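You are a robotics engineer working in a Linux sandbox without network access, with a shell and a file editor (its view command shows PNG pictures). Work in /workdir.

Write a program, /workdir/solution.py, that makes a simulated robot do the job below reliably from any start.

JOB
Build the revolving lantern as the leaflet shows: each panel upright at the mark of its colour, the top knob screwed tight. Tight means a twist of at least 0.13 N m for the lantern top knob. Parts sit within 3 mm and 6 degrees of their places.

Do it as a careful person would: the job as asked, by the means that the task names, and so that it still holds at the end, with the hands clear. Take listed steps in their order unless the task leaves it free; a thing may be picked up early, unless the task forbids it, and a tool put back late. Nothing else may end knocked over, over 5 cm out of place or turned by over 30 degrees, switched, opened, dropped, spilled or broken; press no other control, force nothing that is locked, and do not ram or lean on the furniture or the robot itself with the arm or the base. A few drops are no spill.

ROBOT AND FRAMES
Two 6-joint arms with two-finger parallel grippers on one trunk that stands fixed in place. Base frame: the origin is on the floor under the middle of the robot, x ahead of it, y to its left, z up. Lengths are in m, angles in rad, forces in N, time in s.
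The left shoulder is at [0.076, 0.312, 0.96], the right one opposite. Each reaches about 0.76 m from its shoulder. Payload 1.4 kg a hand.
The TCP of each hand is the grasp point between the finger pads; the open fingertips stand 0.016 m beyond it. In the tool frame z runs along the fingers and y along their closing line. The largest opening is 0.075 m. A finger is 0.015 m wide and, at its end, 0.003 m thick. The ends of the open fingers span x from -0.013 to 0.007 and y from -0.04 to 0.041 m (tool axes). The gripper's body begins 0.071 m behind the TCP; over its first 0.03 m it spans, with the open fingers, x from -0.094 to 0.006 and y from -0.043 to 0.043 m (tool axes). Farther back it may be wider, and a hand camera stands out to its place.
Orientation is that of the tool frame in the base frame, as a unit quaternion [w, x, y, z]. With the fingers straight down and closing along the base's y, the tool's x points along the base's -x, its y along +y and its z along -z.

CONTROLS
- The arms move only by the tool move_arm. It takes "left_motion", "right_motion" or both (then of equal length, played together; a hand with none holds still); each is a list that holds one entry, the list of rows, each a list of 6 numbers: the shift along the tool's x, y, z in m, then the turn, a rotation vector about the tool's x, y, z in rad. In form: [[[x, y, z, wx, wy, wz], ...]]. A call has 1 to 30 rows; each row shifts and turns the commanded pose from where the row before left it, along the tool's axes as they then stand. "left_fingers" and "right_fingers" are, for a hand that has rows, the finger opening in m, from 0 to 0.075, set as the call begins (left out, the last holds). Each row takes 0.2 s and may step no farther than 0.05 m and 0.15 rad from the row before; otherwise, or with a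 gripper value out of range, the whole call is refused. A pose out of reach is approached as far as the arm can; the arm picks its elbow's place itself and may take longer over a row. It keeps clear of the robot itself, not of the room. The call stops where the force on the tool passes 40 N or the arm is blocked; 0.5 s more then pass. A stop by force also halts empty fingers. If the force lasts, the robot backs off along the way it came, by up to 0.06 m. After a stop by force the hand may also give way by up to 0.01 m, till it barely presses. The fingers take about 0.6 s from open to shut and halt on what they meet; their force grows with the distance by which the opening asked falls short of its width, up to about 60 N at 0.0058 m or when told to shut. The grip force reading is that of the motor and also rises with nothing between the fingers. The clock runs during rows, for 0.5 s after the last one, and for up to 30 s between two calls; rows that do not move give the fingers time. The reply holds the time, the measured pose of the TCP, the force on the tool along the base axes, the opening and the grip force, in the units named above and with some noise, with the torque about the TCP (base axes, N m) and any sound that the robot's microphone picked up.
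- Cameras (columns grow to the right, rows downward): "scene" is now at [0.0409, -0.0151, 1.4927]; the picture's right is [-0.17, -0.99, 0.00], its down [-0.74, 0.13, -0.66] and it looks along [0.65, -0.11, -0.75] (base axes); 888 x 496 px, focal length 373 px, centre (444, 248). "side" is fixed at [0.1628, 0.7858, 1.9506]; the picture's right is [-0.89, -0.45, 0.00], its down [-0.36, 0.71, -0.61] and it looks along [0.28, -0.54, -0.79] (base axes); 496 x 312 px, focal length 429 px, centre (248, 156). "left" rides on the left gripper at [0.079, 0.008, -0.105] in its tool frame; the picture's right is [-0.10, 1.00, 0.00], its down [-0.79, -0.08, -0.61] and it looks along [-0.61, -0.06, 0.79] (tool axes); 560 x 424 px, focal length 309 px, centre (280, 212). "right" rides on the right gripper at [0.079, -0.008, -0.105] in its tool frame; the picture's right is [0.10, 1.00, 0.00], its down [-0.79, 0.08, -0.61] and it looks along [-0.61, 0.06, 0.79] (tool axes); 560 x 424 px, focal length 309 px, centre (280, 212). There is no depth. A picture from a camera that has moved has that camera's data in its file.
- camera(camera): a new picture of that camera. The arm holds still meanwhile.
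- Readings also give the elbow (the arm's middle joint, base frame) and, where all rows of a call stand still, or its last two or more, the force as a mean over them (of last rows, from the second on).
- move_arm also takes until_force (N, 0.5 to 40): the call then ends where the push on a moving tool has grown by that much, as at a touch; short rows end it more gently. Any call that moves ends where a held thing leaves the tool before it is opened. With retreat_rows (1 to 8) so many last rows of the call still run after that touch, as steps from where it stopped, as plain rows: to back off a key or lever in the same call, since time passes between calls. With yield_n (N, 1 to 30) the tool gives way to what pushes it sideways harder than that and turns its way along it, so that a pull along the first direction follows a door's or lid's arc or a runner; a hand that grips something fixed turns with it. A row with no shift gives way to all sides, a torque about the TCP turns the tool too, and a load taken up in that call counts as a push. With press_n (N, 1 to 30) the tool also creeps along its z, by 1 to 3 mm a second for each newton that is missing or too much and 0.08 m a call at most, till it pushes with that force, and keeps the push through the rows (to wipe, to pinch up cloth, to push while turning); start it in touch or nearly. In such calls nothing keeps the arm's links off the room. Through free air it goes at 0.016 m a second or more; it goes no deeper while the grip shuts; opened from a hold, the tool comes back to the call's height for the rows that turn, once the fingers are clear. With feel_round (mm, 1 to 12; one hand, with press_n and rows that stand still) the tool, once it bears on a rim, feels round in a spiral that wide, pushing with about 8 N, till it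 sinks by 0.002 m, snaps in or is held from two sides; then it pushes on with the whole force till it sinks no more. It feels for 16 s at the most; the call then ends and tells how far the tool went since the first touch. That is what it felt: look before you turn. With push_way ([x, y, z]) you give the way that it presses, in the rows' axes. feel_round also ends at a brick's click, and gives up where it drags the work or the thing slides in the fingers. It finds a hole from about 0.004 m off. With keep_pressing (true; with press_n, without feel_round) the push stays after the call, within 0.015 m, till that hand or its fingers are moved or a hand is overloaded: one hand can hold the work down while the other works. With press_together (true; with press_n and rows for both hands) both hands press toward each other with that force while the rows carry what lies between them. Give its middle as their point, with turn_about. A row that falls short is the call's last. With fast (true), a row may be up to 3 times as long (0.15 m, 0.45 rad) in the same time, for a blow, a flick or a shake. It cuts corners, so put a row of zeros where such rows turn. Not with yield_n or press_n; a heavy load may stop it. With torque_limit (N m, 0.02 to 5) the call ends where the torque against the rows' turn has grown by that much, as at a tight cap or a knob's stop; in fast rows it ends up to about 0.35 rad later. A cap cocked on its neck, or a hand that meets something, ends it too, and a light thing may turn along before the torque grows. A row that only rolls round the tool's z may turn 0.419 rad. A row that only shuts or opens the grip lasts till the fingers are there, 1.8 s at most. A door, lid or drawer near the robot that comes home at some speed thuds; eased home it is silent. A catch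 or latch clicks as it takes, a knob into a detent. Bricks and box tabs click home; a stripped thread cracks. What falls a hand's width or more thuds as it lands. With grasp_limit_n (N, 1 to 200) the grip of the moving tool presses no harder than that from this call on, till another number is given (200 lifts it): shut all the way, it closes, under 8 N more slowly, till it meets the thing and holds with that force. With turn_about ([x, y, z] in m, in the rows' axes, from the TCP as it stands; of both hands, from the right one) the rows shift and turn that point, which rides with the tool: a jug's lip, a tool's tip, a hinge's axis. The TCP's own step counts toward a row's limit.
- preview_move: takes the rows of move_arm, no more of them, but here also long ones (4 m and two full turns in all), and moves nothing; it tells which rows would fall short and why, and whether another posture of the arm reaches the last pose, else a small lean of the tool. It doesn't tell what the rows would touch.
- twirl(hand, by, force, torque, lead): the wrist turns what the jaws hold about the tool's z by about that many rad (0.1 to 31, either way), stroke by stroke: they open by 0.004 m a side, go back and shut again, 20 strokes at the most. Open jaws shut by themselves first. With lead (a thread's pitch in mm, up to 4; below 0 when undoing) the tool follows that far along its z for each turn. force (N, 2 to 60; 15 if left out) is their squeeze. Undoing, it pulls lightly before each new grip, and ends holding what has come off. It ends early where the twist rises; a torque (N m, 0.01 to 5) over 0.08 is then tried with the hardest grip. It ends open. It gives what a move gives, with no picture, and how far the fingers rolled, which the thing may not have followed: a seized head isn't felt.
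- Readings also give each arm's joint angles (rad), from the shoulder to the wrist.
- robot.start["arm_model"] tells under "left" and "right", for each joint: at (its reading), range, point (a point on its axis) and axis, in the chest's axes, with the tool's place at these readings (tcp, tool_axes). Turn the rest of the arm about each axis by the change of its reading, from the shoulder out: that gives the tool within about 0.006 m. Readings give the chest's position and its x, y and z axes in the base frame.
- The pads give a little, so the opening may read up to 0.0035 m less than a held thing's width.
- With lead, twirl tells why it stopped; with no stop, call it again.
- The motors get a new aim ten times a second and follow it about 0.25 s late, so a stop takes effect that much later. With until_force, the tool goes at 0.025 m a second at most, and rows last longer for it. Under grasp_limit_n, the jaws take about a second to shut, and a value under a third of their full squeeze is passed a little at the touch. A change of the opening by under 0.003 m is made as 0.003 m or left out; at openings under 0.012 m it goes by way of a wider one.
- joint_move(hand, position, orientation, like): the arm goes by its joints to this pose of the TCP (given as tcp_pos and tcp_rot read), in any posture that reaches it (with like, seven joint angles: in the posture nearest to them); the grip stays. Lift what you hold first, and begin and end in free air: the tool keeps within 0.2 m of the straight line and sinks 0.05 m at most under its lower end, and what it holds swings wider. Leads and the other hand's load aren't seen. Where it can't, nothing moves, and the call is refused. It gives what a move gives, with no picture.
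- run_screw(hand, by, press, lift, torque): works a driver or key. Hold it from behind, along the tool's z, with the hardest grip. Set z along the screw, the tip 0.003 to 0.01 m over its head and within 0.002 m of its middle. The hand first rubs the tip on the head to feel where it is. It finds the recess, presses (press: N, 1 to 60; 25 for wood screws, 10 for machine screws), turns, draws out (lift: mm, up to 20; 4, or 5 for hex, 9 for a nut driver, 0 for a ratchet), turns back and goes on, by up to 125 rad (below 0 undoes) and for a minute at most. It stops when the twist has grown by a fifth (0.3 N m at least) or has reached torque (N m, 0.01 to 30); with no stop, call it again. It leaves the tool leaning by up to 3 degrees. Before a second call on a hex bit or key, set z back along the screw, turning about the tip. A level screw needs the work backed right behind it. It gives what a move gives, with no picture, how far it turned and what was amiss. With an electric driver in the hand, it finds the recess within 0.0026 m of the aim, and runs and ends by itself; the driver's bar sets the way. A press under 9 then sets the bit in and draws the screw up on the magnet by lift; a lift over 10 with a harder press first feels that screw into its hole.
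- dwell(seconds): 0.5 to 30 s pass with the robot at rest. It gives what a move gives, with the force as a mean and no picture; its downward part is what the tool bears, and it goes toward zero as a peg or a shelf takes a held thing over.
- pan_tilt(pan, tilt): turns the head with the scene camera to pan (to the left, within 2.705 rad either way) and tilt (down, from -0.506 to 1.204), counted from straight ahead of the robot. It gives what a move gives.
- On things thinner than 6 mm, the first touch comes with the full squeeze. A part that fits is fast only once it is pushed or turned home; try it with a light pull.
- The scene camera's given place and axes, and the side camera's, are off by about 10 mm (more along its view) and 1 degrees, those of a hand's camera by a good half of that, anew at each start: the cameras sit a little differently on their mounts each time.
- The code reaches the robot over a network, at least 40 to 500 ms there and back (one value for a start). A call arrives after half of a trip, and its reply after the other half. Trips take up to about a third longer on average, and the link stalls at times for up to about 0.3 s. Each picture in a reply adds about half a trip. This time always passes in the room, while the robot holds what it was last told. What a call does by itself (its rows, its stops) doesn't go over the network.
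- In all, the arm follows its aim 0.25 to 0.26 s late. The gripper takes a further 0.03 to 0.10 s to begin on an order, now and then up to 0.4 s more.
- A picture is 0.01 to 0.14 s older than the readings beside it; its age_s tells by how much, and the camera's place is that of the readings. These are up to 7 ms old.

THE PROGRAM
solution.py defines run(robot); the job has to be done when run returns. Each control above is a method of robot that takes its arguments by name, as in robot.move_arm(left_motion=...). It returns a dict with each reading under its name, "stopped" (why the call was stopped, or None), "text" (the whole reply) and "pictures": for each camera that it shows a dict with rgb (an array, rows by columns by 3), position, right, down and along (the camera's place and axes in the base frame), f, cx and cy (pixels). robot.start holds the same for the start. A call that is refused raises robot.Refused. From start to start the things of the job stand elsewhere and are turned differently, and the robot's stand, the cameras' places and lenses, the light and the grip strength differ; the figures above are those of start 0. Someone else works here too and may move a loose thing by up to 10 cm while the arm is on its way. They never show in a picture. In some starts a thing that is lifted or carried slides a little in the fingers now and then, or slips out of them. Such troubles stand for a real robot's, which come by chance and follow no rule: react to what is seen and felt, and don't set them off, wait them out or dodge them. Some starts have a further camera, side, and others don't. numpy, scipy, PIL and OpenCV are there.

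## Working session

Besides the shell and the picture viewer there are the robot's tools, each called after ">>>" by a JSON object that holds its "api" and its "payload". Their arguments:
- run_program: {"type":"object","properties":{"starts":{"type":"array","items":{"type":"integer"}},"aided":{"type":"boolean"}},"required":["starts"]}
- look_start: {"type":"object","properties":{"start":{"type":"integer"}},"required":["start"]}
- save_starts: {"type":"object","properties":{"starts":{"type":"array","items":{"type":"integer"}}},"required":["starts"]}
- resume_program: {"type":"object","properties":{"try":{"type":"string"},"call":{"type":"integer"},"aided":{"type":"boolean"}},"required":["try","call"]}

Start 0 reads:
time_s: 0.0
left_tcp_pos: [0.2448, 0.4832, 0.9624]
left_tcp_rot: [0.001, -0.001, 1.0, 0.008]
left_contact_force: [0.5, 0.2, -0.2]
left_ft_torque: [0.03, 0.0, -0.01]
left_gripper_width: 0.0749
left_finger_force: 0.1
left_joint angles: [-0.668, 0.072, 0.0, 1.82, 1.237, 1.583, -0.667]
left_elbow: [0.0911, 0.324, 1.223]
right_tcp_pos: [0.2796, -0.4435, 0.9631]
right_tcp_rot: [0.002, 0.002, 1.0, -0.005]
right_contact_force: [0.3, -0.8, -0.5]
right_ft_torque: [0.04, -0.01, 0.0]
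right_gripper_width: 0.0749
right_finger_force: 0.1
right_joint angles: [-0.494, 0.101, 0.0, 1.785, 1.246, 1.58, -0.492]
right_elbow: [0.1008, -0.322, 1.223]
chest position: [-0.0, 0.0001, 0.9599]
chest axes: [[1.0, 0.0, 0.0], [0.0, 1.0, 0.0], [0.0, 0.0, 1.0]]
head pan, tilt: [-0.171, 0.848]
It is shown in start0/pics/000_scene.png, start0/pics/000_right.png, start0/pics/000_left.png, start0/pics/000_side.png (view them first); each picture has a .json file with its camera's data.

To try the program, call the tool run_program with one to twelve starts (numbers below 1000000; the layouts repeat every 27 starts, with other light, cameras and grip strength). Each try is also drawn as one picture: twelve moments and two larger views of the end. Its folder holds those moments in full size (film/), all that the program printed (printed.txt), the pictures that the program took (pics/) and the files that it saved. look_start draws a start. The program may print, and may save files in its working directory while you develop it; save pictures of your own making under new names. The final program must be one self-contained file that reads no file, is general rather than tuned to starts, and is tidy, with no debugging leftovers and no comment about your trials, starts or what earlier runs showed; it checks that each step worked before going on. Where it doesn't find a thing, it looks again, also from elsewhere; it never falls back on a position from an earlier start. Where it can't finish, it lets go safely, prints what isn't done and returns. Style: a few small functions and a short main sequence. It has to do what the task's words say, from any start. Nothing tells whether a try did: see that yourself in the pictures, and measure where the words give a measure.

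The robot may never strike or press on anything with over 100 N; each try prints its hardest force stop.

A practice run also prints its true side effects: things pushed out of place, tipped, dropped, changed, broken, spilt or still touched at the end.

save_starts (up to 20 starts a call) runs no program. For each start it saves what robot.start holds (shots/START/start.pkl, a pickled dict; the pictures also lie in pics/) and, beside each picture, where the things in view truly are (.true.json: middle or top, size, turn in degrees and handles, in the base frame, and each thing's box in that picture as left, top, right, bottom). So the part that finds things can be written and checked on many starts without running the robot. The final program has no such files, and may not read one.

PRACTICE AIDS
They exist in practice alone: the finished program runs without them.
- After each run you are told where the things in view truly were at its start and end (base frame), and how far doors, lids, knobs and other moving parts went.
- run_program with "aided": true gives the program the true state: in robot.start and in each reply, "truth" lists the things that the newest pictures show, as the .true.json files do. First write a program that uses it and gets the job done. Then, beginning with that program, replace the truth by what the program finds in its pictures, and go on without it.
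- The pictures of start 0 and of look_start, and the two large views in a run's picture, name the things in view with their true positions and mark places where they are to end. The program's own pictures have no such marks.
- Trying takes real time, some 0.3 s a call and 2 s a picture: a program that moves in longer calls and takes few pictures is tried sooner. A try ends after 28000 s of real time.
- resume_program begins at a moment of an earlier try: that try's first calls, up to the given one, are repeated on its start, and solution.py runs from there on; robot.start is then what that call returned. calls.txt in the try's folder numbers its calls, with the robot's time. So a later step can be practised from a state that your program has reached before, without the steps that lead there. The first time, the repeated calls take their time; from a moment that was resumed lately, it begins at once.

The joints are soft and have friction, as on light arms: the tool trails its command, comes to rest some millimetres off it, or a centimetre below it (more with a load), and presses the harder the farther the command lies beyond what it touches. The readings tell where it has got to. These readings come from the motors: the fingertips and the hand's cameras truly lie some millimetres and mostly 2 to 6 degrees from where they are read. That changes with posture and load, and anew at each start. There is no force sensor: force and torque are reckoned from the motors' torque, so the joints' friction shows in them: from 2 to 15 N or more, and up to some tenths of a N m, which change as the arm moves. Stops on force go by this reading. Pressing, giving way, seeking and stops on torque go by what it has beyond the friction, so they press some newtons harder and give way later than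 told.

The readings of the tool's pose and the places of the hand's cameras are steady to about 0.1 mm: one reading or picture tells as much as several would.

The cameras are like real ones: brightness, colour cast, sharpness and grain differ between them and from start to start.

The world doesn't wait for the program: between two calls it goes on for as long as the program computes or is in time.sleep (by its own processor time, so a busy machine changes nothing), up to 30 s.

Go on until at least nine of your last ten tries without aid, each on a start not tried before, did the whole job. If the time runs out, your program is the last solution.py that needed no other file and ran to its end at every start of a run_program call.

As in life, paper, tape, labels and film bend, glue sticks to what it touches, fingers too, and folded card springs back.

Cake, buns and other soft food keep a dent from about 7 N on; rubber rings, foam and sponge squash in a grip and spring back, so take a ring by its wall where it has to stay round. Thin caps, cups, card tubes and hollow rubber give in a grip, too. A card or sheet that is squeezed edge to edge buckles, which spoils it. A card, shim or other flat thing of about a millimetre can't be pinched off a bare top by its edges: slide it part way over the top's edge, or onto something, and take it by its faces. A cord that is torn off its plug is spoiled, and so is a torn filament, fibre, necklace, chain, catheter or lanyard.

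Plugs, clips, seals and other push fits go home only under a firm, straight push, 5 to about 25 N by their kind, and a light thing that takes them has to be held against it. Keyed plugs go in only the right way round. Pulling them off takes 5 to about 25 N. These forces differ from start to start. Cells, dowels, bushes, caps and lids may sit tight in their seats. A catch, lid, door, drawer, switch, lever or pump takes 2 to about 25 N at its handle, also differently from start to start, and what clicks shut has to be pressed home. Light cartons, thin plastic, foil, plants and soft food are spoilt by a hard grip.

```bash
cd /workdir; ls -laR . | head -50; cat start0/pics/*.json; nproc; python3 -V
```

```text
.:
total 16
drwxr-xr-x  4 agent agent 4096 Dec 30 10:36 .
drwxr-xr-x 22 root  root  4096 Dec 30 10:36 ..
drwxr-xr-x  2 agent agent 4096 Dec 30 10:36 pics
drwxr-xr-x  3 agent agent 4096 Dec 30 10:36 start0

./pics:
total 8
drwxr-xr-x 2 agent agent 4096 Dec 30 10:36 .
drwxr-xr-x 4 agent agent 4096 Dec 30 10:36 ..

./start0:
total 12
drwxr-xr-x 3 agent agent 4096 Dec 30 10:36 .
drwxr-xr-x 4 agent agent 4096 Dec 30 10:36 ..
drwxr-xr-x 2 agent agent 4096 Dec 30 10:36 pics

./start0/pics:
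total 1484
drwxr-xr-x 2 agent agent   4096 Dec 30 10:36 .
drwxr-xr-x 3 agent agent   4096 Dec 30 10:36 ..
-rw-r--r-- 1 agent agent    197 Jan  1  1970 000_left.json
-rw-r--r-- 1 agent agent 254063 Jan  1  1970 000_left.png
-rw-r--r-- 1 agent agent    200 Jan  1  1970 000_right.json
-rw-r--r-- 1 agent agent 362615 Jan  1  1970 000_right.png
-rw-r--r-- 1 agent agent    199 Jan  1  1970 000_scene.json
-rw-r--r-- 1 agent agent 638540 Jan  1  1970 000_scene.png
-rw-r--r-- 1 agent agent    199 Jan  1  1970 000_side.json
-rw-r--r-- 1 agent agent 231299 Jan  1  1970 000_side.png
{"position": [0.1658, 0.4886, 1.0666], "right": [0.0954, 0.9953, 0.0176], "down": [0.786, -0.0862, 0.6123], "along": [0.6109, -0.0446, -0.7905], "f": 309.2, "cx": 280.0, "cy": 212.0, "age_s": 0.05}{"position": [0.1994, -0.4503, 1.0671], "right": [-0.0952, 0.9955, -0.0104], "down": [0.7855, 0.0815, 0.6134], "along": [0.6115, 0.0503, -0.7896], "f": 309.2, "cx": 280.0, "cy": 212.0, "age_s": 0.042}{"position": [0.0409, -0.0151, 1.4927], "right": [-0.1706, -0.9853, 0.0], "down": [-0.7393, 0.128, -0.6611], "along": [0.6514, -0.1128, -0.7503], "f": 373.2, "cx": 444.0, "cy": 248.0, "age_s": 0.048}{"position": [0.1628, 0.7858, 1.9506], "right": [-0.8917, -0.4526, 0.0], "down": [-0.3591, 0.7074, -0.6088], "along": [0.2755, -0.5428, -0.7934], "f": 428.6, "cx": 248.0, "cy": 156.0, "age_s": 0.046}2
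Python 3.13.15
```

View /workdir/start0/pics/000_scene.png

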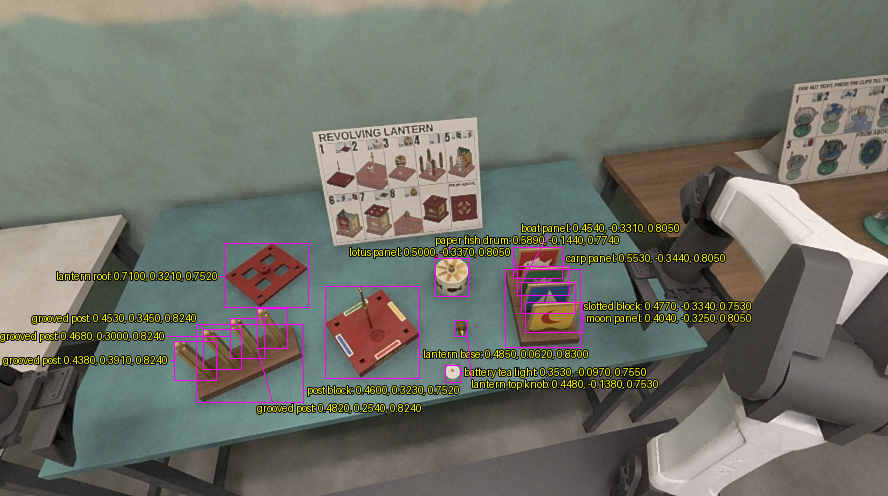

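View /workdir/start0/pics/000_right.png

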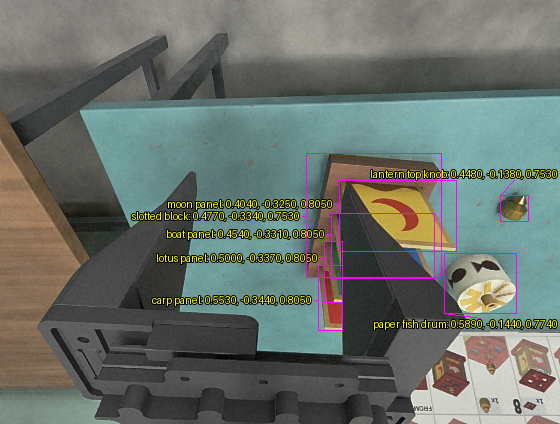

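View /workdir/start0/pics/000_left.png

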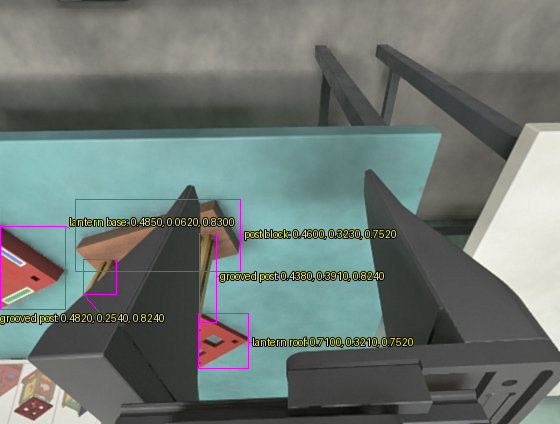

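View /workdir/start0/pics/000_side.png

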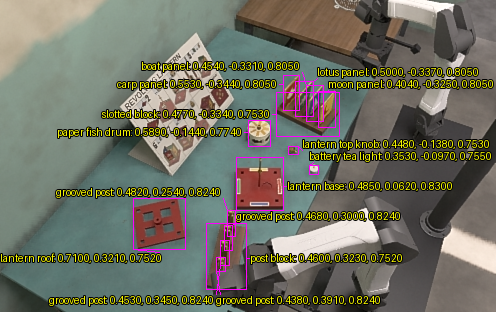

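>>> {"api": "save_starts", "payload": {"starts": [0,1,2,3,4,5,6,7,8,9,10,11,12,13,14,15,16,17,18,19]}}

```text
shots/0: start.pkl, pics/000_scene.true.json, pics/000_right.true.json, pics/000_left.true.json, pics/000_side.true.json
shots/1: start.pkl, pics/000_scene.true.json, pics/000_right.true.json, pics/000_left.true.json, pics/000_side.true.json
shots/2: start.pkl, pics/000_scene.true.json, pics/000_right.true.json, pics/000_left.true.json, pics/000_side.true.json
shots/3: start.pkl, pics/000_scene.true.json, pics/000_right.true.json, pics/000_left.true.json, pics/000_side.true.json
shots/4: start.pkl, pics/000_scene.true.json, pics/000_right.true.json, pics/000_left.true.json, pics/000_side.true.json
shots/5: start.pkl, pics/000_scene.true.json, pics/000_right.true.json, pics/000_left.true.json, pics/000_side.true.json
shots/6: start.pkl, pics/000_scene.true.json, pics/000_right.true.json, pics/000_left.true.json, pics/000_side.true.json
shots/7: start.pkl, pics/000_scene.true.json, pics/000_right.true.json, pics/000_left.true.json, pics/000_side.true.json
shots/8: start.pkl, pics/000_scene.true.json, pics/000_right.true.json, pics/000_left.true.json, pics/000_side.true.json
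shots/9: start.pkl, pics/000_scene.true.json, pics/000_right.true.json, pics/000_left.true.json, pics/000_side.true.json
shots/10: start.pkl, pics/000_scene.true.json, pics/000_right.true.json, pics/000_left.true.json, pics/000_side.true.json
shots/11: start.pkl, pics/000_scene.true.json, pics/000_right.true.json, pics/000_left.true.json, pics/000_side.true.json
shots/12: start.pkl, pics/000_scene.true.json, pics/000_right.true.json, pics/000_left.true.json, pics/000_side.true.json
shots/13: start.pkl, pics/000_scene.true.json, pics/000_right.true.json, pics/000_left.true.json, pics/000_side.true.json
shots/14: start.pkl, pics/000_scene.true.json, pics/000_right.true.json, pics/000_left.true.json, pics/000_side.true.json
shots/15: start.pkl, pics/000_scene.true.json, pics/000_right.true.json, pics/000_left.true.json, pics/000_side.true.json
shots/16: start.pkl, pics/000_scene.true.json, pics/000_right.true.json, pics/000_left.true.json, pics/000_side.true.json
shots/17: start.pkl, pics/000_scene.true.json, pics/000_right.true.json, pics/000_left.true.json, pics/000_side.true.json
shots/18: start.pkl, pics/000_scene.true.json, pics/000_right.true.json, pics/000_left.true.json, pics/000_side.true.json
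shots/19: start.pkl, pics/000_scene.true.json, pics/000_right.true.json, pics/000_left.true.json, pics/000_side.true.json
```

```bash
cd /workdir; ls -R shots | head -40; cat shots/0/pics/*scene*.true.json; free -g; pip list 2>/dev/null
```

```text
shots:
0
1
10
11
12
13
14
15
16
17
18
19
2
3
4
5
6
7
8
9

shots/0:
pics
start.pkl

shots/0/pics:
000_left.json
000_left.png
000_left.true.json
000_right.json
000_right.png
000_right.true.json
000_scene.json
000_scene.png
000_scene.true.json
000_side.json
000_side.png
000_side.true.json

{"time_s": 0.0, "things": [{"name": "lantern base", "centre": [0.485, 0.062, 0.83], "size": [0.152, 0.152, 0.18], "yaw": -62.0, "tilt": 0, "foot_top_z": [0.74, 0.92], "box": [325, 286, 419, 378]}, {"name": "battery tea light", "centre": [0.353, -0.097, 0.755], "size": [0.03, 0.03, 0.031], "yaw": 109.0, "tilt": 0, "foot_top_z": [0.74, 0.771], "box": [445, 365, 460, 382]}, {"name": "paper fish drum", "centre": [0.589, -0.144, 0.774], "size": [0.08, 0.08, 0.068], "yaw": -162.0, "tilt": 0, "foot_top_z": [0.74, 0.808], "box": [435, 258, 468, 296]}, {"name": "grooved post", "centre": [0.438, 0.391, 0.824], "size": [0.018, 0.018, 0.148], "yaw": -72.0, "tilt": 0, "foot_top_z": [0.75, 0.898], "box": [174, 341, 216, 380]}, {"name": "grooved post", "centre": [0.453, 0.345, 0.824], "size": [0.018, 0.018, 0.148], "yaw": -72.0, "tilt": 0, "foot_top_z": [0.75, 0.898], "box": [203, 329, 241, 369]}, {"name": "grooved post", "centre": [0.468, 0.3, 0.824], "size": [0.018, 0.018, 0.148], "yaw": -72.0, "tilt": 0, "foot_top_z": [0.75, 0.898], "box": [230, 318, 264, 358]}, {"name": "grooved post", "centre": [0.482, 0.254, 0.824], "size": [0.018, 0.018, 0.148], "yaw": -72.0, "tilt": 0, "foot_top_z": [0.75, 0.898], "box": [257, 308, 287, 348]}, {"name": "carp panel",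 "centre": [0.553, -0.344, 0.805], "size": [0.101, 0.004, 0.119], "yaw": -97.0, "tilt": 2, "foot_top_z": [0.746, 0.865], "box": [513, 247, 562, 278]}, {"name": "moon panel", "centre": [0.404, -0.325, 0.805], "size": [0.101, 0.004, 0.119], "yaw": -97.0, "tilt": 2, "foot_top_z": [0.746, 0.865], "box": [525, 302, 582, 332]}, {"name": "lotus panel", "centre": [0.5, -0.337, 0.805], "size": [0.101, 0.004, 0.119], "yaw": -97.0, "tilt": 2, "foot_top_z": [0.746, 0.865], "box": [517, 266, 569, 295]}, {"name": "boat panel", "centre": [0.454, -0.331, 0.805], "size": [0.101, 0.004, 0.119], "yaw": -97.0, "tilt": 2, "foot_top_z": [0.746, 0.865], "box": [521, 282, 575, 313]}, {"name": "lantern roof", "centre": [0.71, 0.321, 0.752], "size": [0.146, 0.146, 0.024], "yaw": -47.0, "tilt": 0, "foot_top_z": [0.74, 0.764], "box": [224, 243, 308, 307]}, {"name": "lantern top knob", "centre": [0.448, -0.138, 0.753], "size": [0.026, 0.026, 0.033], "yaw": -6.0, "tilt": 89, "foot_top_z": [0.74, 0.766], "box": [455, 320, 467, 336]}, {"name": "slotted block", "centre": [0.477, -0.334, 0.753], "size": [0.13, 0.2, 0.026], "yaw": -97.0, "tilt": 0, "foot_top_z": [0.74, 0.766], "box": [505, 269, 580, 347]}, {"name": "post block", "centre": [0.46, 0.323, 0.752], "size": [0.2, 0.08, 0.024], "yaw": -72.0, "tilt": 0, "foot_top_z": [0.74, 0.764], "box": [196, 324, 303, 402]}]}               total        used        free      shared  buff/cache   available
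Mem:               3           0           3           0           0           3
Swap:              0           0           0
```

>>> {"api": "save_starts", "payload": {"starts": [20,21,22,23,24,25,26,27,28,29]}}

```text
shots/20: start.pkl, pics/000_scene.true.json, pics/000_right.true.json, pics/000_left.true.json, pics/000_side.true.json
shots/21: start.pkl, pics/000_scene.true.json, pics/000_right.true.json, pics/000_left.true.json, pics/000_side.true.json
shots/22: start.pkl, pics/000_scene.true.json, pics/000_right.true.json, pics/000_left.true.json, pics/000_side.true.json
shots/23: start.pkl, pics/000_scene.true.json, pics/000_right.true.json, pics/000_left.true.json, pics/000_side.true.json
shots/24: start.pkl, pics/000_scene.true.json, pics/000_right.true.json, pics/000_left.true.json, pics/000_side.true.json
shots/25: start.pkl, pics/000_scene.true.json, pics/000_right.true.json, pics/000_left.true.json, pics/000_side.true.json
shots/26: start.pkl, pics/000_scene.true.json, pics/000_right.true.json, pics/000_left.true.json, pics/000_side.true.json
shots/27: start.pkl, pics/000_scene.true.json, pics/000_right.true.json, pics/000_left.true.json, pics/000_side.true.json
shots/28: start.pkl, pics/000_scene.true.json, pics/000_right.true.json, pics/000_left.true.json, pics/000_side.true.json
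shots/29: start.pkl, pics/000_scene.true.json, pics/000_right.true.json, pics/000_left.true.json, pics/000_side.true.json
```

```bash
cd /workdir; python3 -c "
import pickle
d=pickle.load(open('shots/0/start.pkl','rb'))
for k,v in d.items():
    if k=='pictures':
        for c,p in v.items(): print(c,{a:(b if a!='rgb' else b.shape) for a,b in p.items()})
    else: print(k,repr(v))
"
python3 -c "
from PIL import Image
im=Image.open('shots/0/pics/000_scene.png'); im.crop((300,105,500,255)).resize((1400,1050),Image.LANCZOS).save('/tmp/a.png')"
python3 -c "import numpy,scipy,cv2,PIL;print(numpy.__version__,scipy.__version__,cv2.__version__,PIL.__version__)"; python3 -c "import matplotlib"; python3 -c "import mujoco"; which gcc g++
```

```text
stopped None
text 'time_s: 0.0\nleft_tcp_pos: [0.2448, 0.4832, 0.9624]\nleft_tcp_rot: [0.001, -0.001, 1.0, 0.008]\nleft_contact_force: [0.5, 0.2, -0.2]\nleft_ft_torque: [0.03, 0.0, -0.01]\nleft_gripper_width: 0.0749\nleft_finger_force: 0.1\nleft_joint angles: [-0.668, 0.072, 0.0, 1.82, 1.237, 1.583, -0.667]\nleft_elbow: [0.0911, 0.324, 1.223]\nright_tcp_pos: [0.2796, -0.4435, 0.9631]\nright_tcp_rot: [0.002, 0.002, 1.0, -0.005]\nright_contact_force: [0.3, -0.8, -0.5]\nright_ft_torque: [0.04, -0.01, 0.0]\nright_gripper_width: 0.0749\nright_finger_force: 0.1\nright_joint angles: [-0.494, 0.101, 0.0, 1.785, 1.246, 1.58, -0.492]\nright_elbow: [0.1008, -0.322, 1.223]\nchest position: [-0.0, 0.0001, 0.9599]\nchest axes: [[1.0, 0.0, 0.0], [0.0, 1.0, 0.0], [0.0, 0.0, 1.0]]\nhead pan, tilt: [-0.171, 0.848]'
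time_s 0.0
left_tcp_pos [0.2448, 0.4832, 0.9624]
left_tcp_rot [0.001, -0.001, 1.0, 0.008]
left_contact_force [0.5, 0.2, -0.2]
left_ft_torque [0.03, 0.0, -0.01]
left_gripper_width 0.0749
left_finger_force 0.1
left_joint angles [-0.668, 0.072, 0.0, 1.82, 1.237, 1.583, -0.667]
left_elbow [0.0911, 0.324, 1.223]
right_tcp_pos [0.2796, -0.4435, 0.9631]
right_tcp_rot [0.002, 0.002, 1.0, -0.005]
right_contact_force [0.3, -0.8, -0.5]
right_ft_torque [0.04, -0.01, 0.0]
right_gripper_width 0.0749
right_finger_force 0.1
right_joint angles [-0.494, 0.101, 0.0, 1.785, 1.246, 1.58, -0.492]
right_elbow [0.1008, -0.322, 1.223]
chest position [-0.0, 0.0001, 0.9599]
chest axes [[1.0, 0.0, 0.0], [0.0, 1.0, 0.0], [0.0, 0.0, 1.0]]
head pan, tilt [-0.171, 0.848]
scene {'position': array([ 0.0409, -0.0151,  1.4927]), 'right': array([-0.1706, -0.9853,  0.    ]), 'down': array([-0.7393,  0.128 , -0.6611]), 'along': array([ 0.6514, -0.1128, -0.7503]), 'f': 373.2, 'cx': 444.0, 'cy': 248.0, 'age_s': 0.048, 'rgb': (496, 888, 3)}
right {'position': array([ 0.1994, -0.4503,  1.0671]), 'right': array([-0.0952,  0.9955, -0.0104]), 'down': array([0.7855, 0.0815, 0.6134]), 'along': array([ 0.6115,  0.0503, -0.7896]), 'f': 309.2, 'cx': 280.0, 'cy': 212.0, 'age_s': 0.042, 'rgb': (424, 560, 3)}
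left {'position': array([0.1658, 0.4886, 1.0666]), 'right': array([0.0954, 0.9953, 0.0176]), 'down': array([ 0.786 , -0.0862,  0.6123]), 'along': array([ 0.6109, -0.0446, -0.7905]), 'f': 309.2, 'cx': 280.0, 'cy': 212.0, 'age_s': 0.05, 'rgb': (424, 560, 3)}
side {'position': array([0.1628, 0.7858, 1.9506]), 'right': array([-0.8917, -0.4526,  0.    ]), 'down': array([-0.3591,  0.7074, -0.6088]), 'along': array([ 0.2755, -0.5428, -0.7934]), 'f': 428.6, 'cx': 248.0, 'cy': 156.0, 'age_s': 0.046, 'rgb': (312, 496, 3)}
arm_model {'left': {'at': [-0.66846, 0.07156, 0.0, 1.82125, 1.23709, 1.58249, -0.66689], 'range': [[-2.58309, 3.01942], [-1.53589, 2.05949], [0.0, 0.0], [0.03491, 3.05433], [-1.53589, 1.53589], [0.03491, 3.10669], [-2.05949, 2.05949]], 'point': [[0.06, 0.3, -0.0409], [0.0757, 0.3124, 0.0], [0.0757, 0.3124, 0.0], [0.0905, 0.3241, 0.2633], [0.2878, 0.4799, 0.2427], [0.3195, 0.5049, 0.1692], [0.2885, 0.481, 0.1334]], 'axis': [[0.0, 0.0, -1.0], [-0.6198, 0.7848, 0.0], [0.0, 0.0, 0.0], [-0.6198, 0.7848, 0.0], [-0.6198, 0.7848, 0.0], [0.7847, 0.6197, 0.0119], [-0.002, -0.0166, 0.9999]], 'slides': [False, False, False, False, False, False, False], 'tcp': [0.2448, 0.4831, 0.0024], 'tool_axes': [[-1.0, -0.0017, -0.0021], [-0.0017, 0.9999, 0.0166], [0.002, 0.0166, -0.9999]]}, 'right': {'at': [-0.49445, 0.10158, 0.0, 1.78582, 1.24634, 1.57917, -0.49166], 'range': [[-2.58309, 3.01942], [-1.53589, 2.05949], [0.0, 0.0], [0.03491, 3.05433], [-1.53589, 1.53589], [0.03491, 3.10669], [-2.05949, 2.05949]], 'point': [[0.06, -0.3, -0.0409], [0.0776, -0.3095, 0.0], [0.0776, -0.3095, 0.0], [0.1012, -0.3222, 0.2626], [0.3225, -0.4415, 0.2434], [0.3578, -0.4606, 0.1697], [0.3232, -0.4422, 0.1341]], 'axis': [[0.0, 0.0, 1.0], [0.4746, 0.8802, 0.0], [0.0, 0.0, 0.0], [0.4746, 0.8802, 0.0], [0.4746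, 0.8802, 0.0], [-0.8802, 0.4746, -0.0079], [0.003, -0.0111, -0.9999]], 'slides': [False, False, False, False, False, False, False], 'tcp': [0.2796, -0.4435, 0.003], 'tool_axes': [[-1.0, 0.0028, -0.0031], [0.0029, 0.9999, -0.0111], [0.003, -0.0111, -0.9999]]}}
2.3.5 1.16.1 4.12.0 12.3.0Traceback (most recent call last):
  File "<string>", line 1, in <module>
    import matplotlib
ModuleNotFoundError: No module named 'matplotlib'
which: no gcc in (/usr/local/sbin:/usr/local/bin:/usr/sbin:/usr/bin:/sbin:/bin)
which: no g++ in (/usr/local/sbin:/usr/local/bin:/usr/sbin:/usr/bin:/sbin:/bin)
```

View /tmp/a.png

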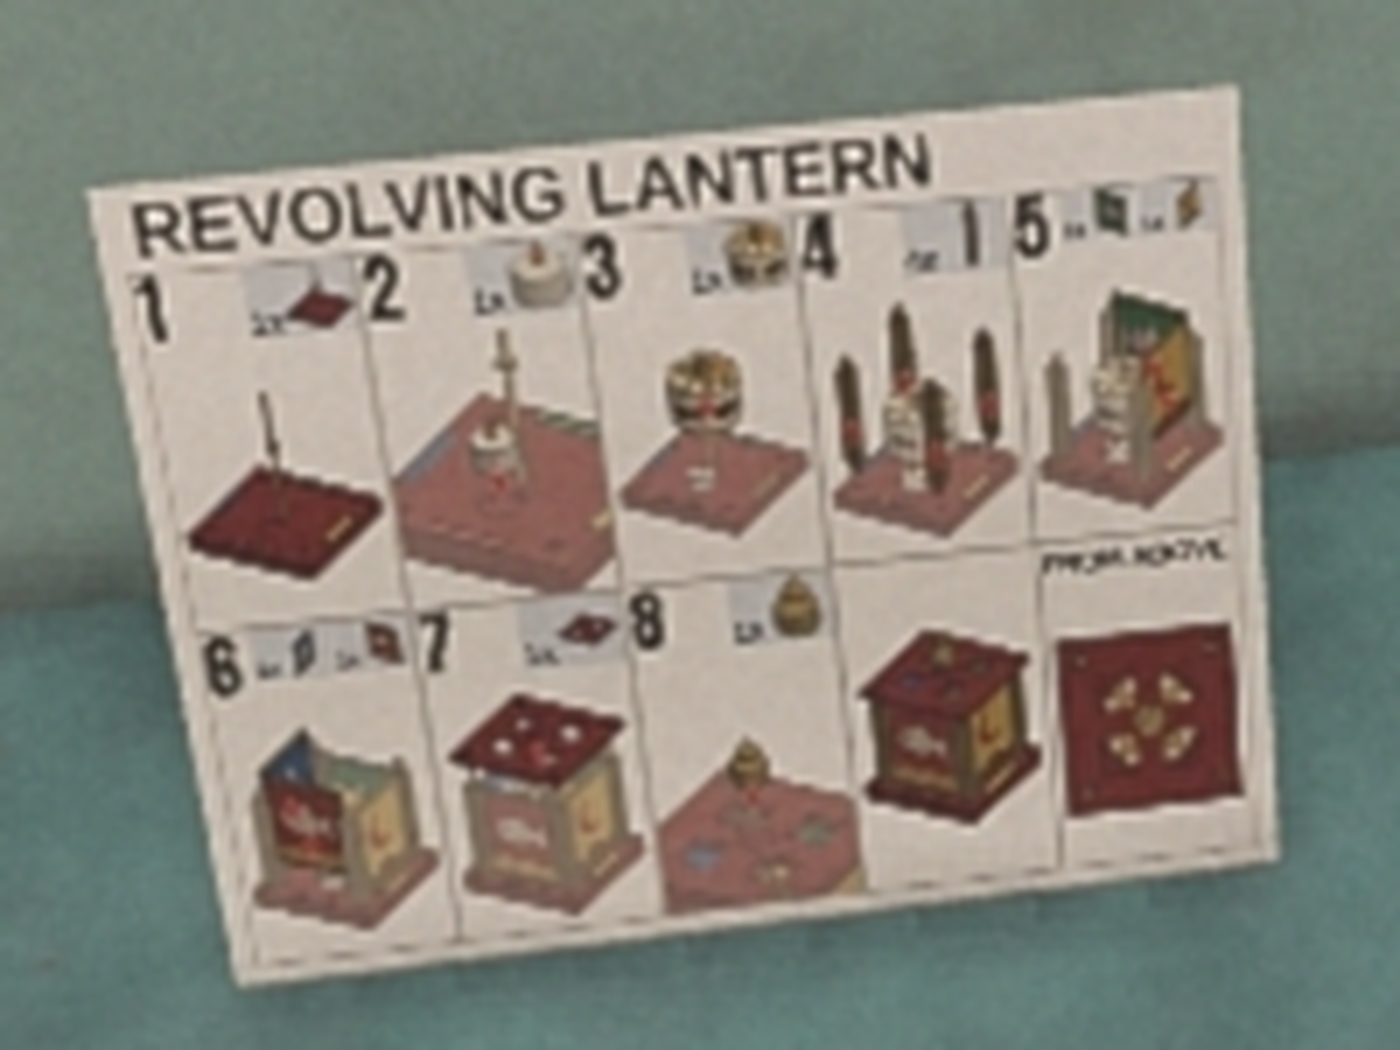

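```bash
cd /workdir; cat > /tmp/ls.py <<'E'
import json,pickle,glob,numpy as np
from PIL import Image
for s in range(30):
    d=pickle.load(open(f'shots/{s}/start.pkl','rb'))
    T={}
    for f in glob.glob(f'shots/{s}/pics/*.true.json'):
        for t in json.load(open(f))['things']:
            T[(t['name'],tuple(t['centre']))]=t
    print('==',s,list(d['pictures']),d['head pan, tilt'],d['chest position'],d['pictures']['scene']['f'],d['pictures']['left']['f'])
    out=[]
    for (n,c),t in sorted(T.items()):
        if 'post' in n and 'block' not in n: continue
        if 'panel' in n and s>3: continue
        out.append(f"{n.split()[-1] if 'block' not in n and 'panel' not in n else n.split()[0]}({c[0]:.2f},{c[1]:.2f},{t['foot_top_z'][0]:.3f}|{t['yaw']:.0f},{t['tilt']})")
    print(' '.join(out))
ims=[Image.open(f'shots/{s}/pics/000_scene.png') for s in range(1,13)]
W=Image.new('RGB',(666*3,372*4))
for i,im in enumerate(ims): W.paste(im.resize((666,372)),(i%3*666,i//3*372))
W.save('/tmp/a.png')
E
python3 /tmp/ls.py
```

```text
== 0 ['scene', 'right', 'left', 'side'] [-0.171, 0.848] [-0.0, 0.0001, 0.9599] 373.2 309.2
light(0.35,-0.10,0.740|109,0) boat(0.45,-0.33,0.746|-97,2) carp(0.55,-0.34,0.746|-97,2) base(0.48,0.06,0.740|-62,0) roof(0.71,0.32,0.740|-47,0) knob(0.45,-0.14,0.740|-6,89) lotus(0.50,-0.34,0.746|-97,2) moon(0.40,-0.33,0.746|-97,2) drum(0.59,-0.14,0.740|-162,0) post(0.46,0.32,0.740|-72,0) slotted(0.48,-0.33,0.740|-97,0)
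== 1 ['scene', 'right', 'left', 'side'] [0.208, 1.007] [-0.0002, 0.0001, 0.9601] 330.2 309.2
light(0.50,0.15,0.740|111,0) boat(0.42,-0.26,0.746|-65,2) carp(0.51,-0.21,0.746|-65,2) base(0.47,-0.01,0.740|56,0) roof(0.59,0.35,0.740|159,0) knob(0.62,-0.03,0.740|-25,89) lotus(0.47,-0.24,0.746|-65,2) moon(0.38,-0.28,0.746|-65,2) drum(0.63,0.17,0.740|-176,0) post(0.36,0.30,0.740|-93,0) slotted(0.44,-0.25,0.740|-65,0)
== 2 ['scene', 'right', 'left', 'side'] [0.126, 0.976] [-0.0001, -0.0, 0.9602] 381.5 309.2
light(0.58,0.28,0.740|51,0) boat(0.47,-0.25,0.746|-93,2) carp(0.57,-0.26,0.746|-93,2) base(0.46,0.08,0.740|158,0) roof(0.69,0.46,0.740|177,0) knob(0.53,-0.07,0.740|-159,89) lotus(0.52,-0.25,0.746|-93,2) moon(0.42,-0.25,0.746|-93,2) drum(0.63,-0.03,0.740|79,0) post(0.40,0.42,0.740|-97,0) slotted(0.49,-0.25,0.740|-93,0)
== 3 ['scene', 'right', 'left', 'side'] [0.262, 1.03] [-0.0, -0.0001, 0.9601] 307.3 309.2
light(0.47,0.45,0.740|83,0) boat(0.43,-0.29,0.746|-72,2) carp(0.52,-0.26,0.746|-72,2) base(0.56,0.11,0.740|151,0) roof(0.59,0.34,0.740|90,0) knob(0.52,-0.07,0.740|-172,89) lotus(0.47,-0.28,0.746|-72,2) moon(0.38,-0.31,0.746|-72,2) drum(0.65,-0.16,0.740|-27,0) post(0.37,0.33,0.740|-89,0) slotted(0.45,-0.28,0.740|-72,0)
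== 4 ['scene', 'right', 'left', 'side'] [0.279, 0.984] [-0.0001, -0.0, 0.9599] 398.7 309.2
light(0.31,0.11,0.740|173,0) base(0.53,0.13,0.740|-65,0) roof(0.50,0.44,0.740|4,0) knob(0.36,-0.07,0.740|-89,89) drum(0.60,-0.10,0.740|112,0) post(0.32,0.32,0.740|-78,0) slotted(0.39,-0.25,0.740|-95,0)
== 5 ['scene', 'right', 'left', 'side'] [-0.082, 0.965] [0.0, 0.0001, 0.96] 327.2 309.2
light(0.40,-0.15,0.740|1,0) base(0.49,0.01,0.740|27,0) roof(0.78,0.32,0.740|-86,0) knob(0.71,0.01,0.740|-58,89) drum(0.68,-0.11,0.740|-167,0) post(0.45,0.28,0.740|-74,0) slotted(0.51,-0.36,0.740|-109,0)
== 6 ['scene', 'right', 'left', 'side'] [-0.094, 1.026] [0.0, -0.0001, 0.9599] 393.7 309.2
light(0.59,0.10,0.740|-19,0) base(0.45,0.00,0.740|-174,0) roof(0.67,0.27,0.740|-37,0) knob(0.62,-0.13,0.740|-141,89) drum(0.67,0.03,0.740|-174,0) post(0.47,0.26,0.740|-76,0) slotted(0.46,-0.28,0.740|-76,0)
== 7 ['scene', 'right', 'left', 'side'] [0.014, 0.93] [0.0002, 0.0, 0.9599] 334.5 309.2
light(0.33,0.12,0.740|109,0) base(0.47,0.05,0.740|86,0) roof(0.59,0.37,0.740|21,0) knob(0.63,-0.21,0.740|-106,89) drum(0.46,-0.13,0.740|-139,0) post(0.40,0.31,0.740|-101,0) slotted(0.40,-0.34,0.740|-107,0)
== 8 ['scene', 'right', 'left', 'side'] [0.41, 0.976] [0.0001, -0.0, 0.96] 309.6 309.2
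light(0.61,0.15,0.740|71,0) base(0.47,0.06,0.740|98,0) roof(0.59,0.30,0.740|159,0) knob(0.46,-0.15,0.740|-94,89) drum(0.62,-0.14,0.740|-108,0) post(0.42,0.44,0.740|-92,0) slotted(0.44,-0.26,0.740|-91,0)
== 9 ['scene', 'right', 'left', 'side'] [-0.37, 0.834] [0.0, 0.0, 0.9601] 370.3 309.2
light(0.43,0.03,0.740|144,0) base(0.49,-0.11,0.740|81,0) roof(0.65,0.14,0.740|-21,0) knob(0.65,-0.20,0.740|-66,89) drum(0.68,-0.06,0.740|-108,0) post(0.46,0.18,0.740|-96,0) slotted(0.46,-0.38,0.740|-73,0)
== 10 ['scene', 'right', 'left', 'side'] [-0.101, 0.958] [0.0001, -0.0, 0.96] 360.3 309.2
light(0.38,-0.01,0.740|-36,0) base(0.54,-0.01,0.740|-120,0) roof(0.62,0.24,0.740|155,0) knob(0.55,-0.21,0.740|139,89) drum(0.38,-0.20,0.740|-83,0) post(0.41,0.28,0.740|-111,0) slotted(0.46,-0.36,0.740|-108,0)
== 11 ['scene', 'right', 'left', 'side'] [-0.195, 0.991] [0.0, 0.0, 0.9599] 405.8 309.2
light(0.37,0.29,0.740|-93,0) base(0.55,0.02,0.740|135,0) roof(0.71,0.27,0.740|-115,0) knob(0.72,-0.12,0.740|-63,89) drum(0.51,-0.17,0.740|-122,0) post(0.47,0.26,0.740|-80,0) slotted(0.49,-0.40,0.740|-122,0)
== 12 ['scene', 'right', 'left', 'side'] [0.059, 1.033] [0.0001, 0.0, 0.96] 347.4 309.2
light(0.53,0.07,0.740|-92,0) base(0.40,-0.12,0.740|91,0) roof(0.69,0.36,0.740|69,0) knob(0.65,-0.08,0.740|-43,89) drum(0.59,-0.22,0.740|-122,0) post(0.38,0.34,0.740|-106,0) slotted(0.41,-0.33,0.740|-87,0)
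== 13 ['scene', 'right', 'left', 'side'] [-0.033, 0.902] [-0.0002, 0.0001, 0.96] 393.6 309.2
light(0.36,0.23,0.740|135,0) base(0.50,-0.03,0.740|-91,0) roof(0.65,0.25,0.740|-174,0) knob(0.63,-0.10,0.740|-51,89) drum(0.74,-0.26,0.740|57,0) post(0.48,0.35,0.740|-94,0) slotted(0.45,-0.26,0.740|-98,0)
== 14 ['scene', 'right', 'left', 'side'] [-0.136, 1.049] [-0.0001, 0.0002, 0.96] 308.0 309.2
light(0.27,0.10,0.740|-28,0) base(0.47,-0.01,0.740|11,0) roof(0.60,0.30,0.740|-19,0) knob(0.55,-0.37,0.740|-69,89) drum(0.41,-0.17,0.740|-172,0) post(0.33,0.27,0.740|-110,0) slotted(0.40,-0.38,0.740|-90,0)
== 15 ['scene', 'right', 'left', 'side'] [0.115, 0.979] [-0.0, -0.0003, 0.96] 389.8 309.2
light(0.64,0.04,0.740|89,0) base(0.50,0.04,0.740|9,0) roof(0.63,0.34,0.740|-32,0) knob(0.59,-0.12,0.740|148,89) drum(0.68,-0.21,0.740|40,0) post(0.41,0.26,0.740|-87,0) slotted(0.49,-0.25,0.740|-98,0)
== 16 ['scene', 'right', 'left', 'side'] [0.112, 0.941] [-0.0, 0.0, 0.96] 322.0 309.2
light(0.57,0.20,0.740|-124,0) base(0.53,0.05,0.740|-74,0) roof(0.70,0.50,0.740|63,0) knob(0.74,-0.19,0.740|117,89) drum(0.71,0.14,0.740|46,0) post(0.46,0.30,0.740|-82,0) slotted(0.51,-0.23,0.740|-74,0)
== 17 ['scene', 'right', 'left', 'side'] [-0.091, 0.969] [0.0003, -0.0002, 0.9601] 317.1 309.2
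light(0.56,0.35,0.740|-94,0) base(0.50,-0.05,0.740|-111,0) roof(0.69,0.31,0.740|-17,0) knob(0.57,-0.19,0.740|119,89) drum(0.67,-0.12,0.740|156,0) post(0.46,0.20,0.740|-82,0) slotted(0.54,-0.38,0.740|-81,0)
== 18 ['scene', 'right', 'left', 'side'] [0.037, 0.988] [0.0001, 0.0001, 0.9599] 366.6 309.2
light(0.43,0.10,0.740|12,0) base(0.57,0.14,0.740|114,0) roof(0.57,0.39,0.740|42,0) knob(0.62,-0.09,0.740|168,89) drum(0.49,-0.05,0.740|157,0) post(0.36,0.31,0.740|-70,0) slotted(0.52,-0.29,0.740|-57,0)
== 19 ['scene', 'right', 'left', 'side'] [0.283, 0.998] [-0.0001, 0.0001, 0.96] 318.3 309.2
light(0.56,0.05,0.740|62,0) base(0.52,0.17,0.740|-11,0) roof(0.56,0.40,0.740|173,0) knob(0.41,-0.07,0.740|-5,89) drum(0.32,0.24,0.740|76,0) post(0.36,0.42,0.740|-62,0) slotted(0.41,-0.21,0.740|-90,0)
== 20 ['scene', 'right', 'left', 'side'] [-0.073, 0.944] [0.0, -0.0, 0.96] 336.1 309.2
light(0.61,-0.12,0.740|71,0) base(0.47,-0.08,0.740|93,0) roof(0.53,0.12,0.740|70,0) knob(0.59,-0.31,0.740|-104,89) drum(0.34,-0.23,0.740|-9,0) post(0.37,0.28,0.740|-89,0) slotted(0.44,-0.37,0.740|-96,0)
== 21 ['scene', 'right', 'left', 'side'] [-0.005, 0.934] [0.0001, -0.0, 0.96] 371.1 309.2
light(0.68,-0.08,0.740|-58,0) base(0.50,-0.05,0.740|-5,0) roof(0.67,0.27,0.740|26,0) knob(0.71,-0.28,0.740|-134,89) drum(0.66,-0.19,0.740|-169,0) post(0.47,0.23,0.740|-100,0) slotted(0.49,-0.34,0.740|-97,0)
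== 22 ['scene', 'right', 'left', 'side'] [0.049, 0.916] [-0.0002, 0.0, 0.9599] 347.5 309.2
light(0.47,-0.07,0.740|179,0) base(0.55,0.08,0.740|-85,0) roof(0.68,0.35,0.740|-41,0) knob(0.53,-0.10,0.740|125,89) drum(0.67,-0.07,0.740|13,0) post(0.48,0.33,0.740|-71,0) slotted(0.51,-0.24,0.740|-83,0)
== 23 ['scene', 'right', 'left', 'side'] [-0.052, 0.88] [0.0001, 0.0, 0.9601] 321.4 309.2
light(0.58,0.13,0.740|0,0) base(0.50,-0.04,0.740|112,0) roof(0.57,0.31,0.740|-116,0) knob(0.65,-0.11,0.740|-97,89) drum(0.68,-0.33,0.740|-54,0) post(0.39,0.28,0.740|-98,0) slotted(0.38,-0.33,0.740|-85,0)
== 24 ['scene', 'right', 'left', 'side'] [0.302, 0.998] [-0.0001, -0.0001, 0.96] 328.7 309.2
light(0.34,0.34,0.740|-176,0) base(0.52,0.21,0.740|100,0) roof(0.65,0.44,0.740|-55,0) knob(0.62,0.04,0.740|-13,89) drum(0.29,0.22,0.740|-145,0) post(0.33,0.48,0.740|-102,0) slotted(0.46,-0.15,0.740|-68,0)
== 25 ['scene', 'right', 'left', 'side'] [0.01, 0.867] [0.0, -0.0, 0.9602] 322.2 309.2
light(0.65,0.17,0.740|-179,0) base(0.48,0.00,0.740|-131,0) roof(0.64,0.31,0.740|-66,0) knob(0.64,-0.20,0.740|-138,89) drum(0.43,-0.17,0.740|-165,0) post(0.41,0.30,0.740|-89,0) slotted(0.48,-0.33,0.740|-87,0)
== 26 ['scene', 'right', 'left', 'side'] [-0.005, 0.927] [0.0002, 0.0, 0.9599] 327.0 309.2
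light(0.37,0.17,0.740|-171,0) base(0.54,-0.01,0.740|41,0) roof(0.69,0.41,0.740|-77,0) knob(0.63,-0.15,0.740|51,89) drum(0.71,-0.27,0.740|-122,0) post(0.48,0.28,0.740|-101,0) slotted(0.47,-0.24,0.740|-74,0)
== 27 ['scene', 'right', 'left', 'side'] [-0.03, 0.986] [-0.0001, -0.0, 0.96] 308.8 309.2
light(0.35,-0.10,0.740|109,0) base(0.48,0.06,0.740|-62,0) roof(0.71,0.32,0.740|-47,0) knob(0.45,-0.14,0.740|-6,89) drum(0.59,-0.14,0.740|-162,0) post(0.46,0.32,0.740|-72,0) slotted(0.48,-0.33,0.740|-97,0)
== 28 ['scene', 'right', 'left', 'side'] [0.045, 0.876] [-0.0001, -0.0001, 0.9602] 338.9 309.2
light(0.50,0.15,0.740|111,0) base(0.47,-0.01,0.740|56,0) roof(0.59,0.35,0.740|159,0) knob(0.62,-0.03,0.740|-25,89) drum(0.63,0.17,0.740|-176,0) post(0.36,0.30,0.740|-93,0) slotted(0.44,-0.25,0.740|-65,0)
== 29 ['scene', 'right', 'left', 'side'] [0.211, 0.977] [0.0001, -0.0002, 0.9599] 301.1 309.2
light(0.58,0.28,0.740|51,0) base(0.46,0.08,0.740|158,0) roof(0.69,0.46,0.740|177,0) knob(0.53,-0.07,0.740|-159,89) drum(0.63,-0.03,0.740|79,0) post(0.40,0.42,0.740|-97,0) slotted(0.49,-0.25,0.740|-93,0)
```

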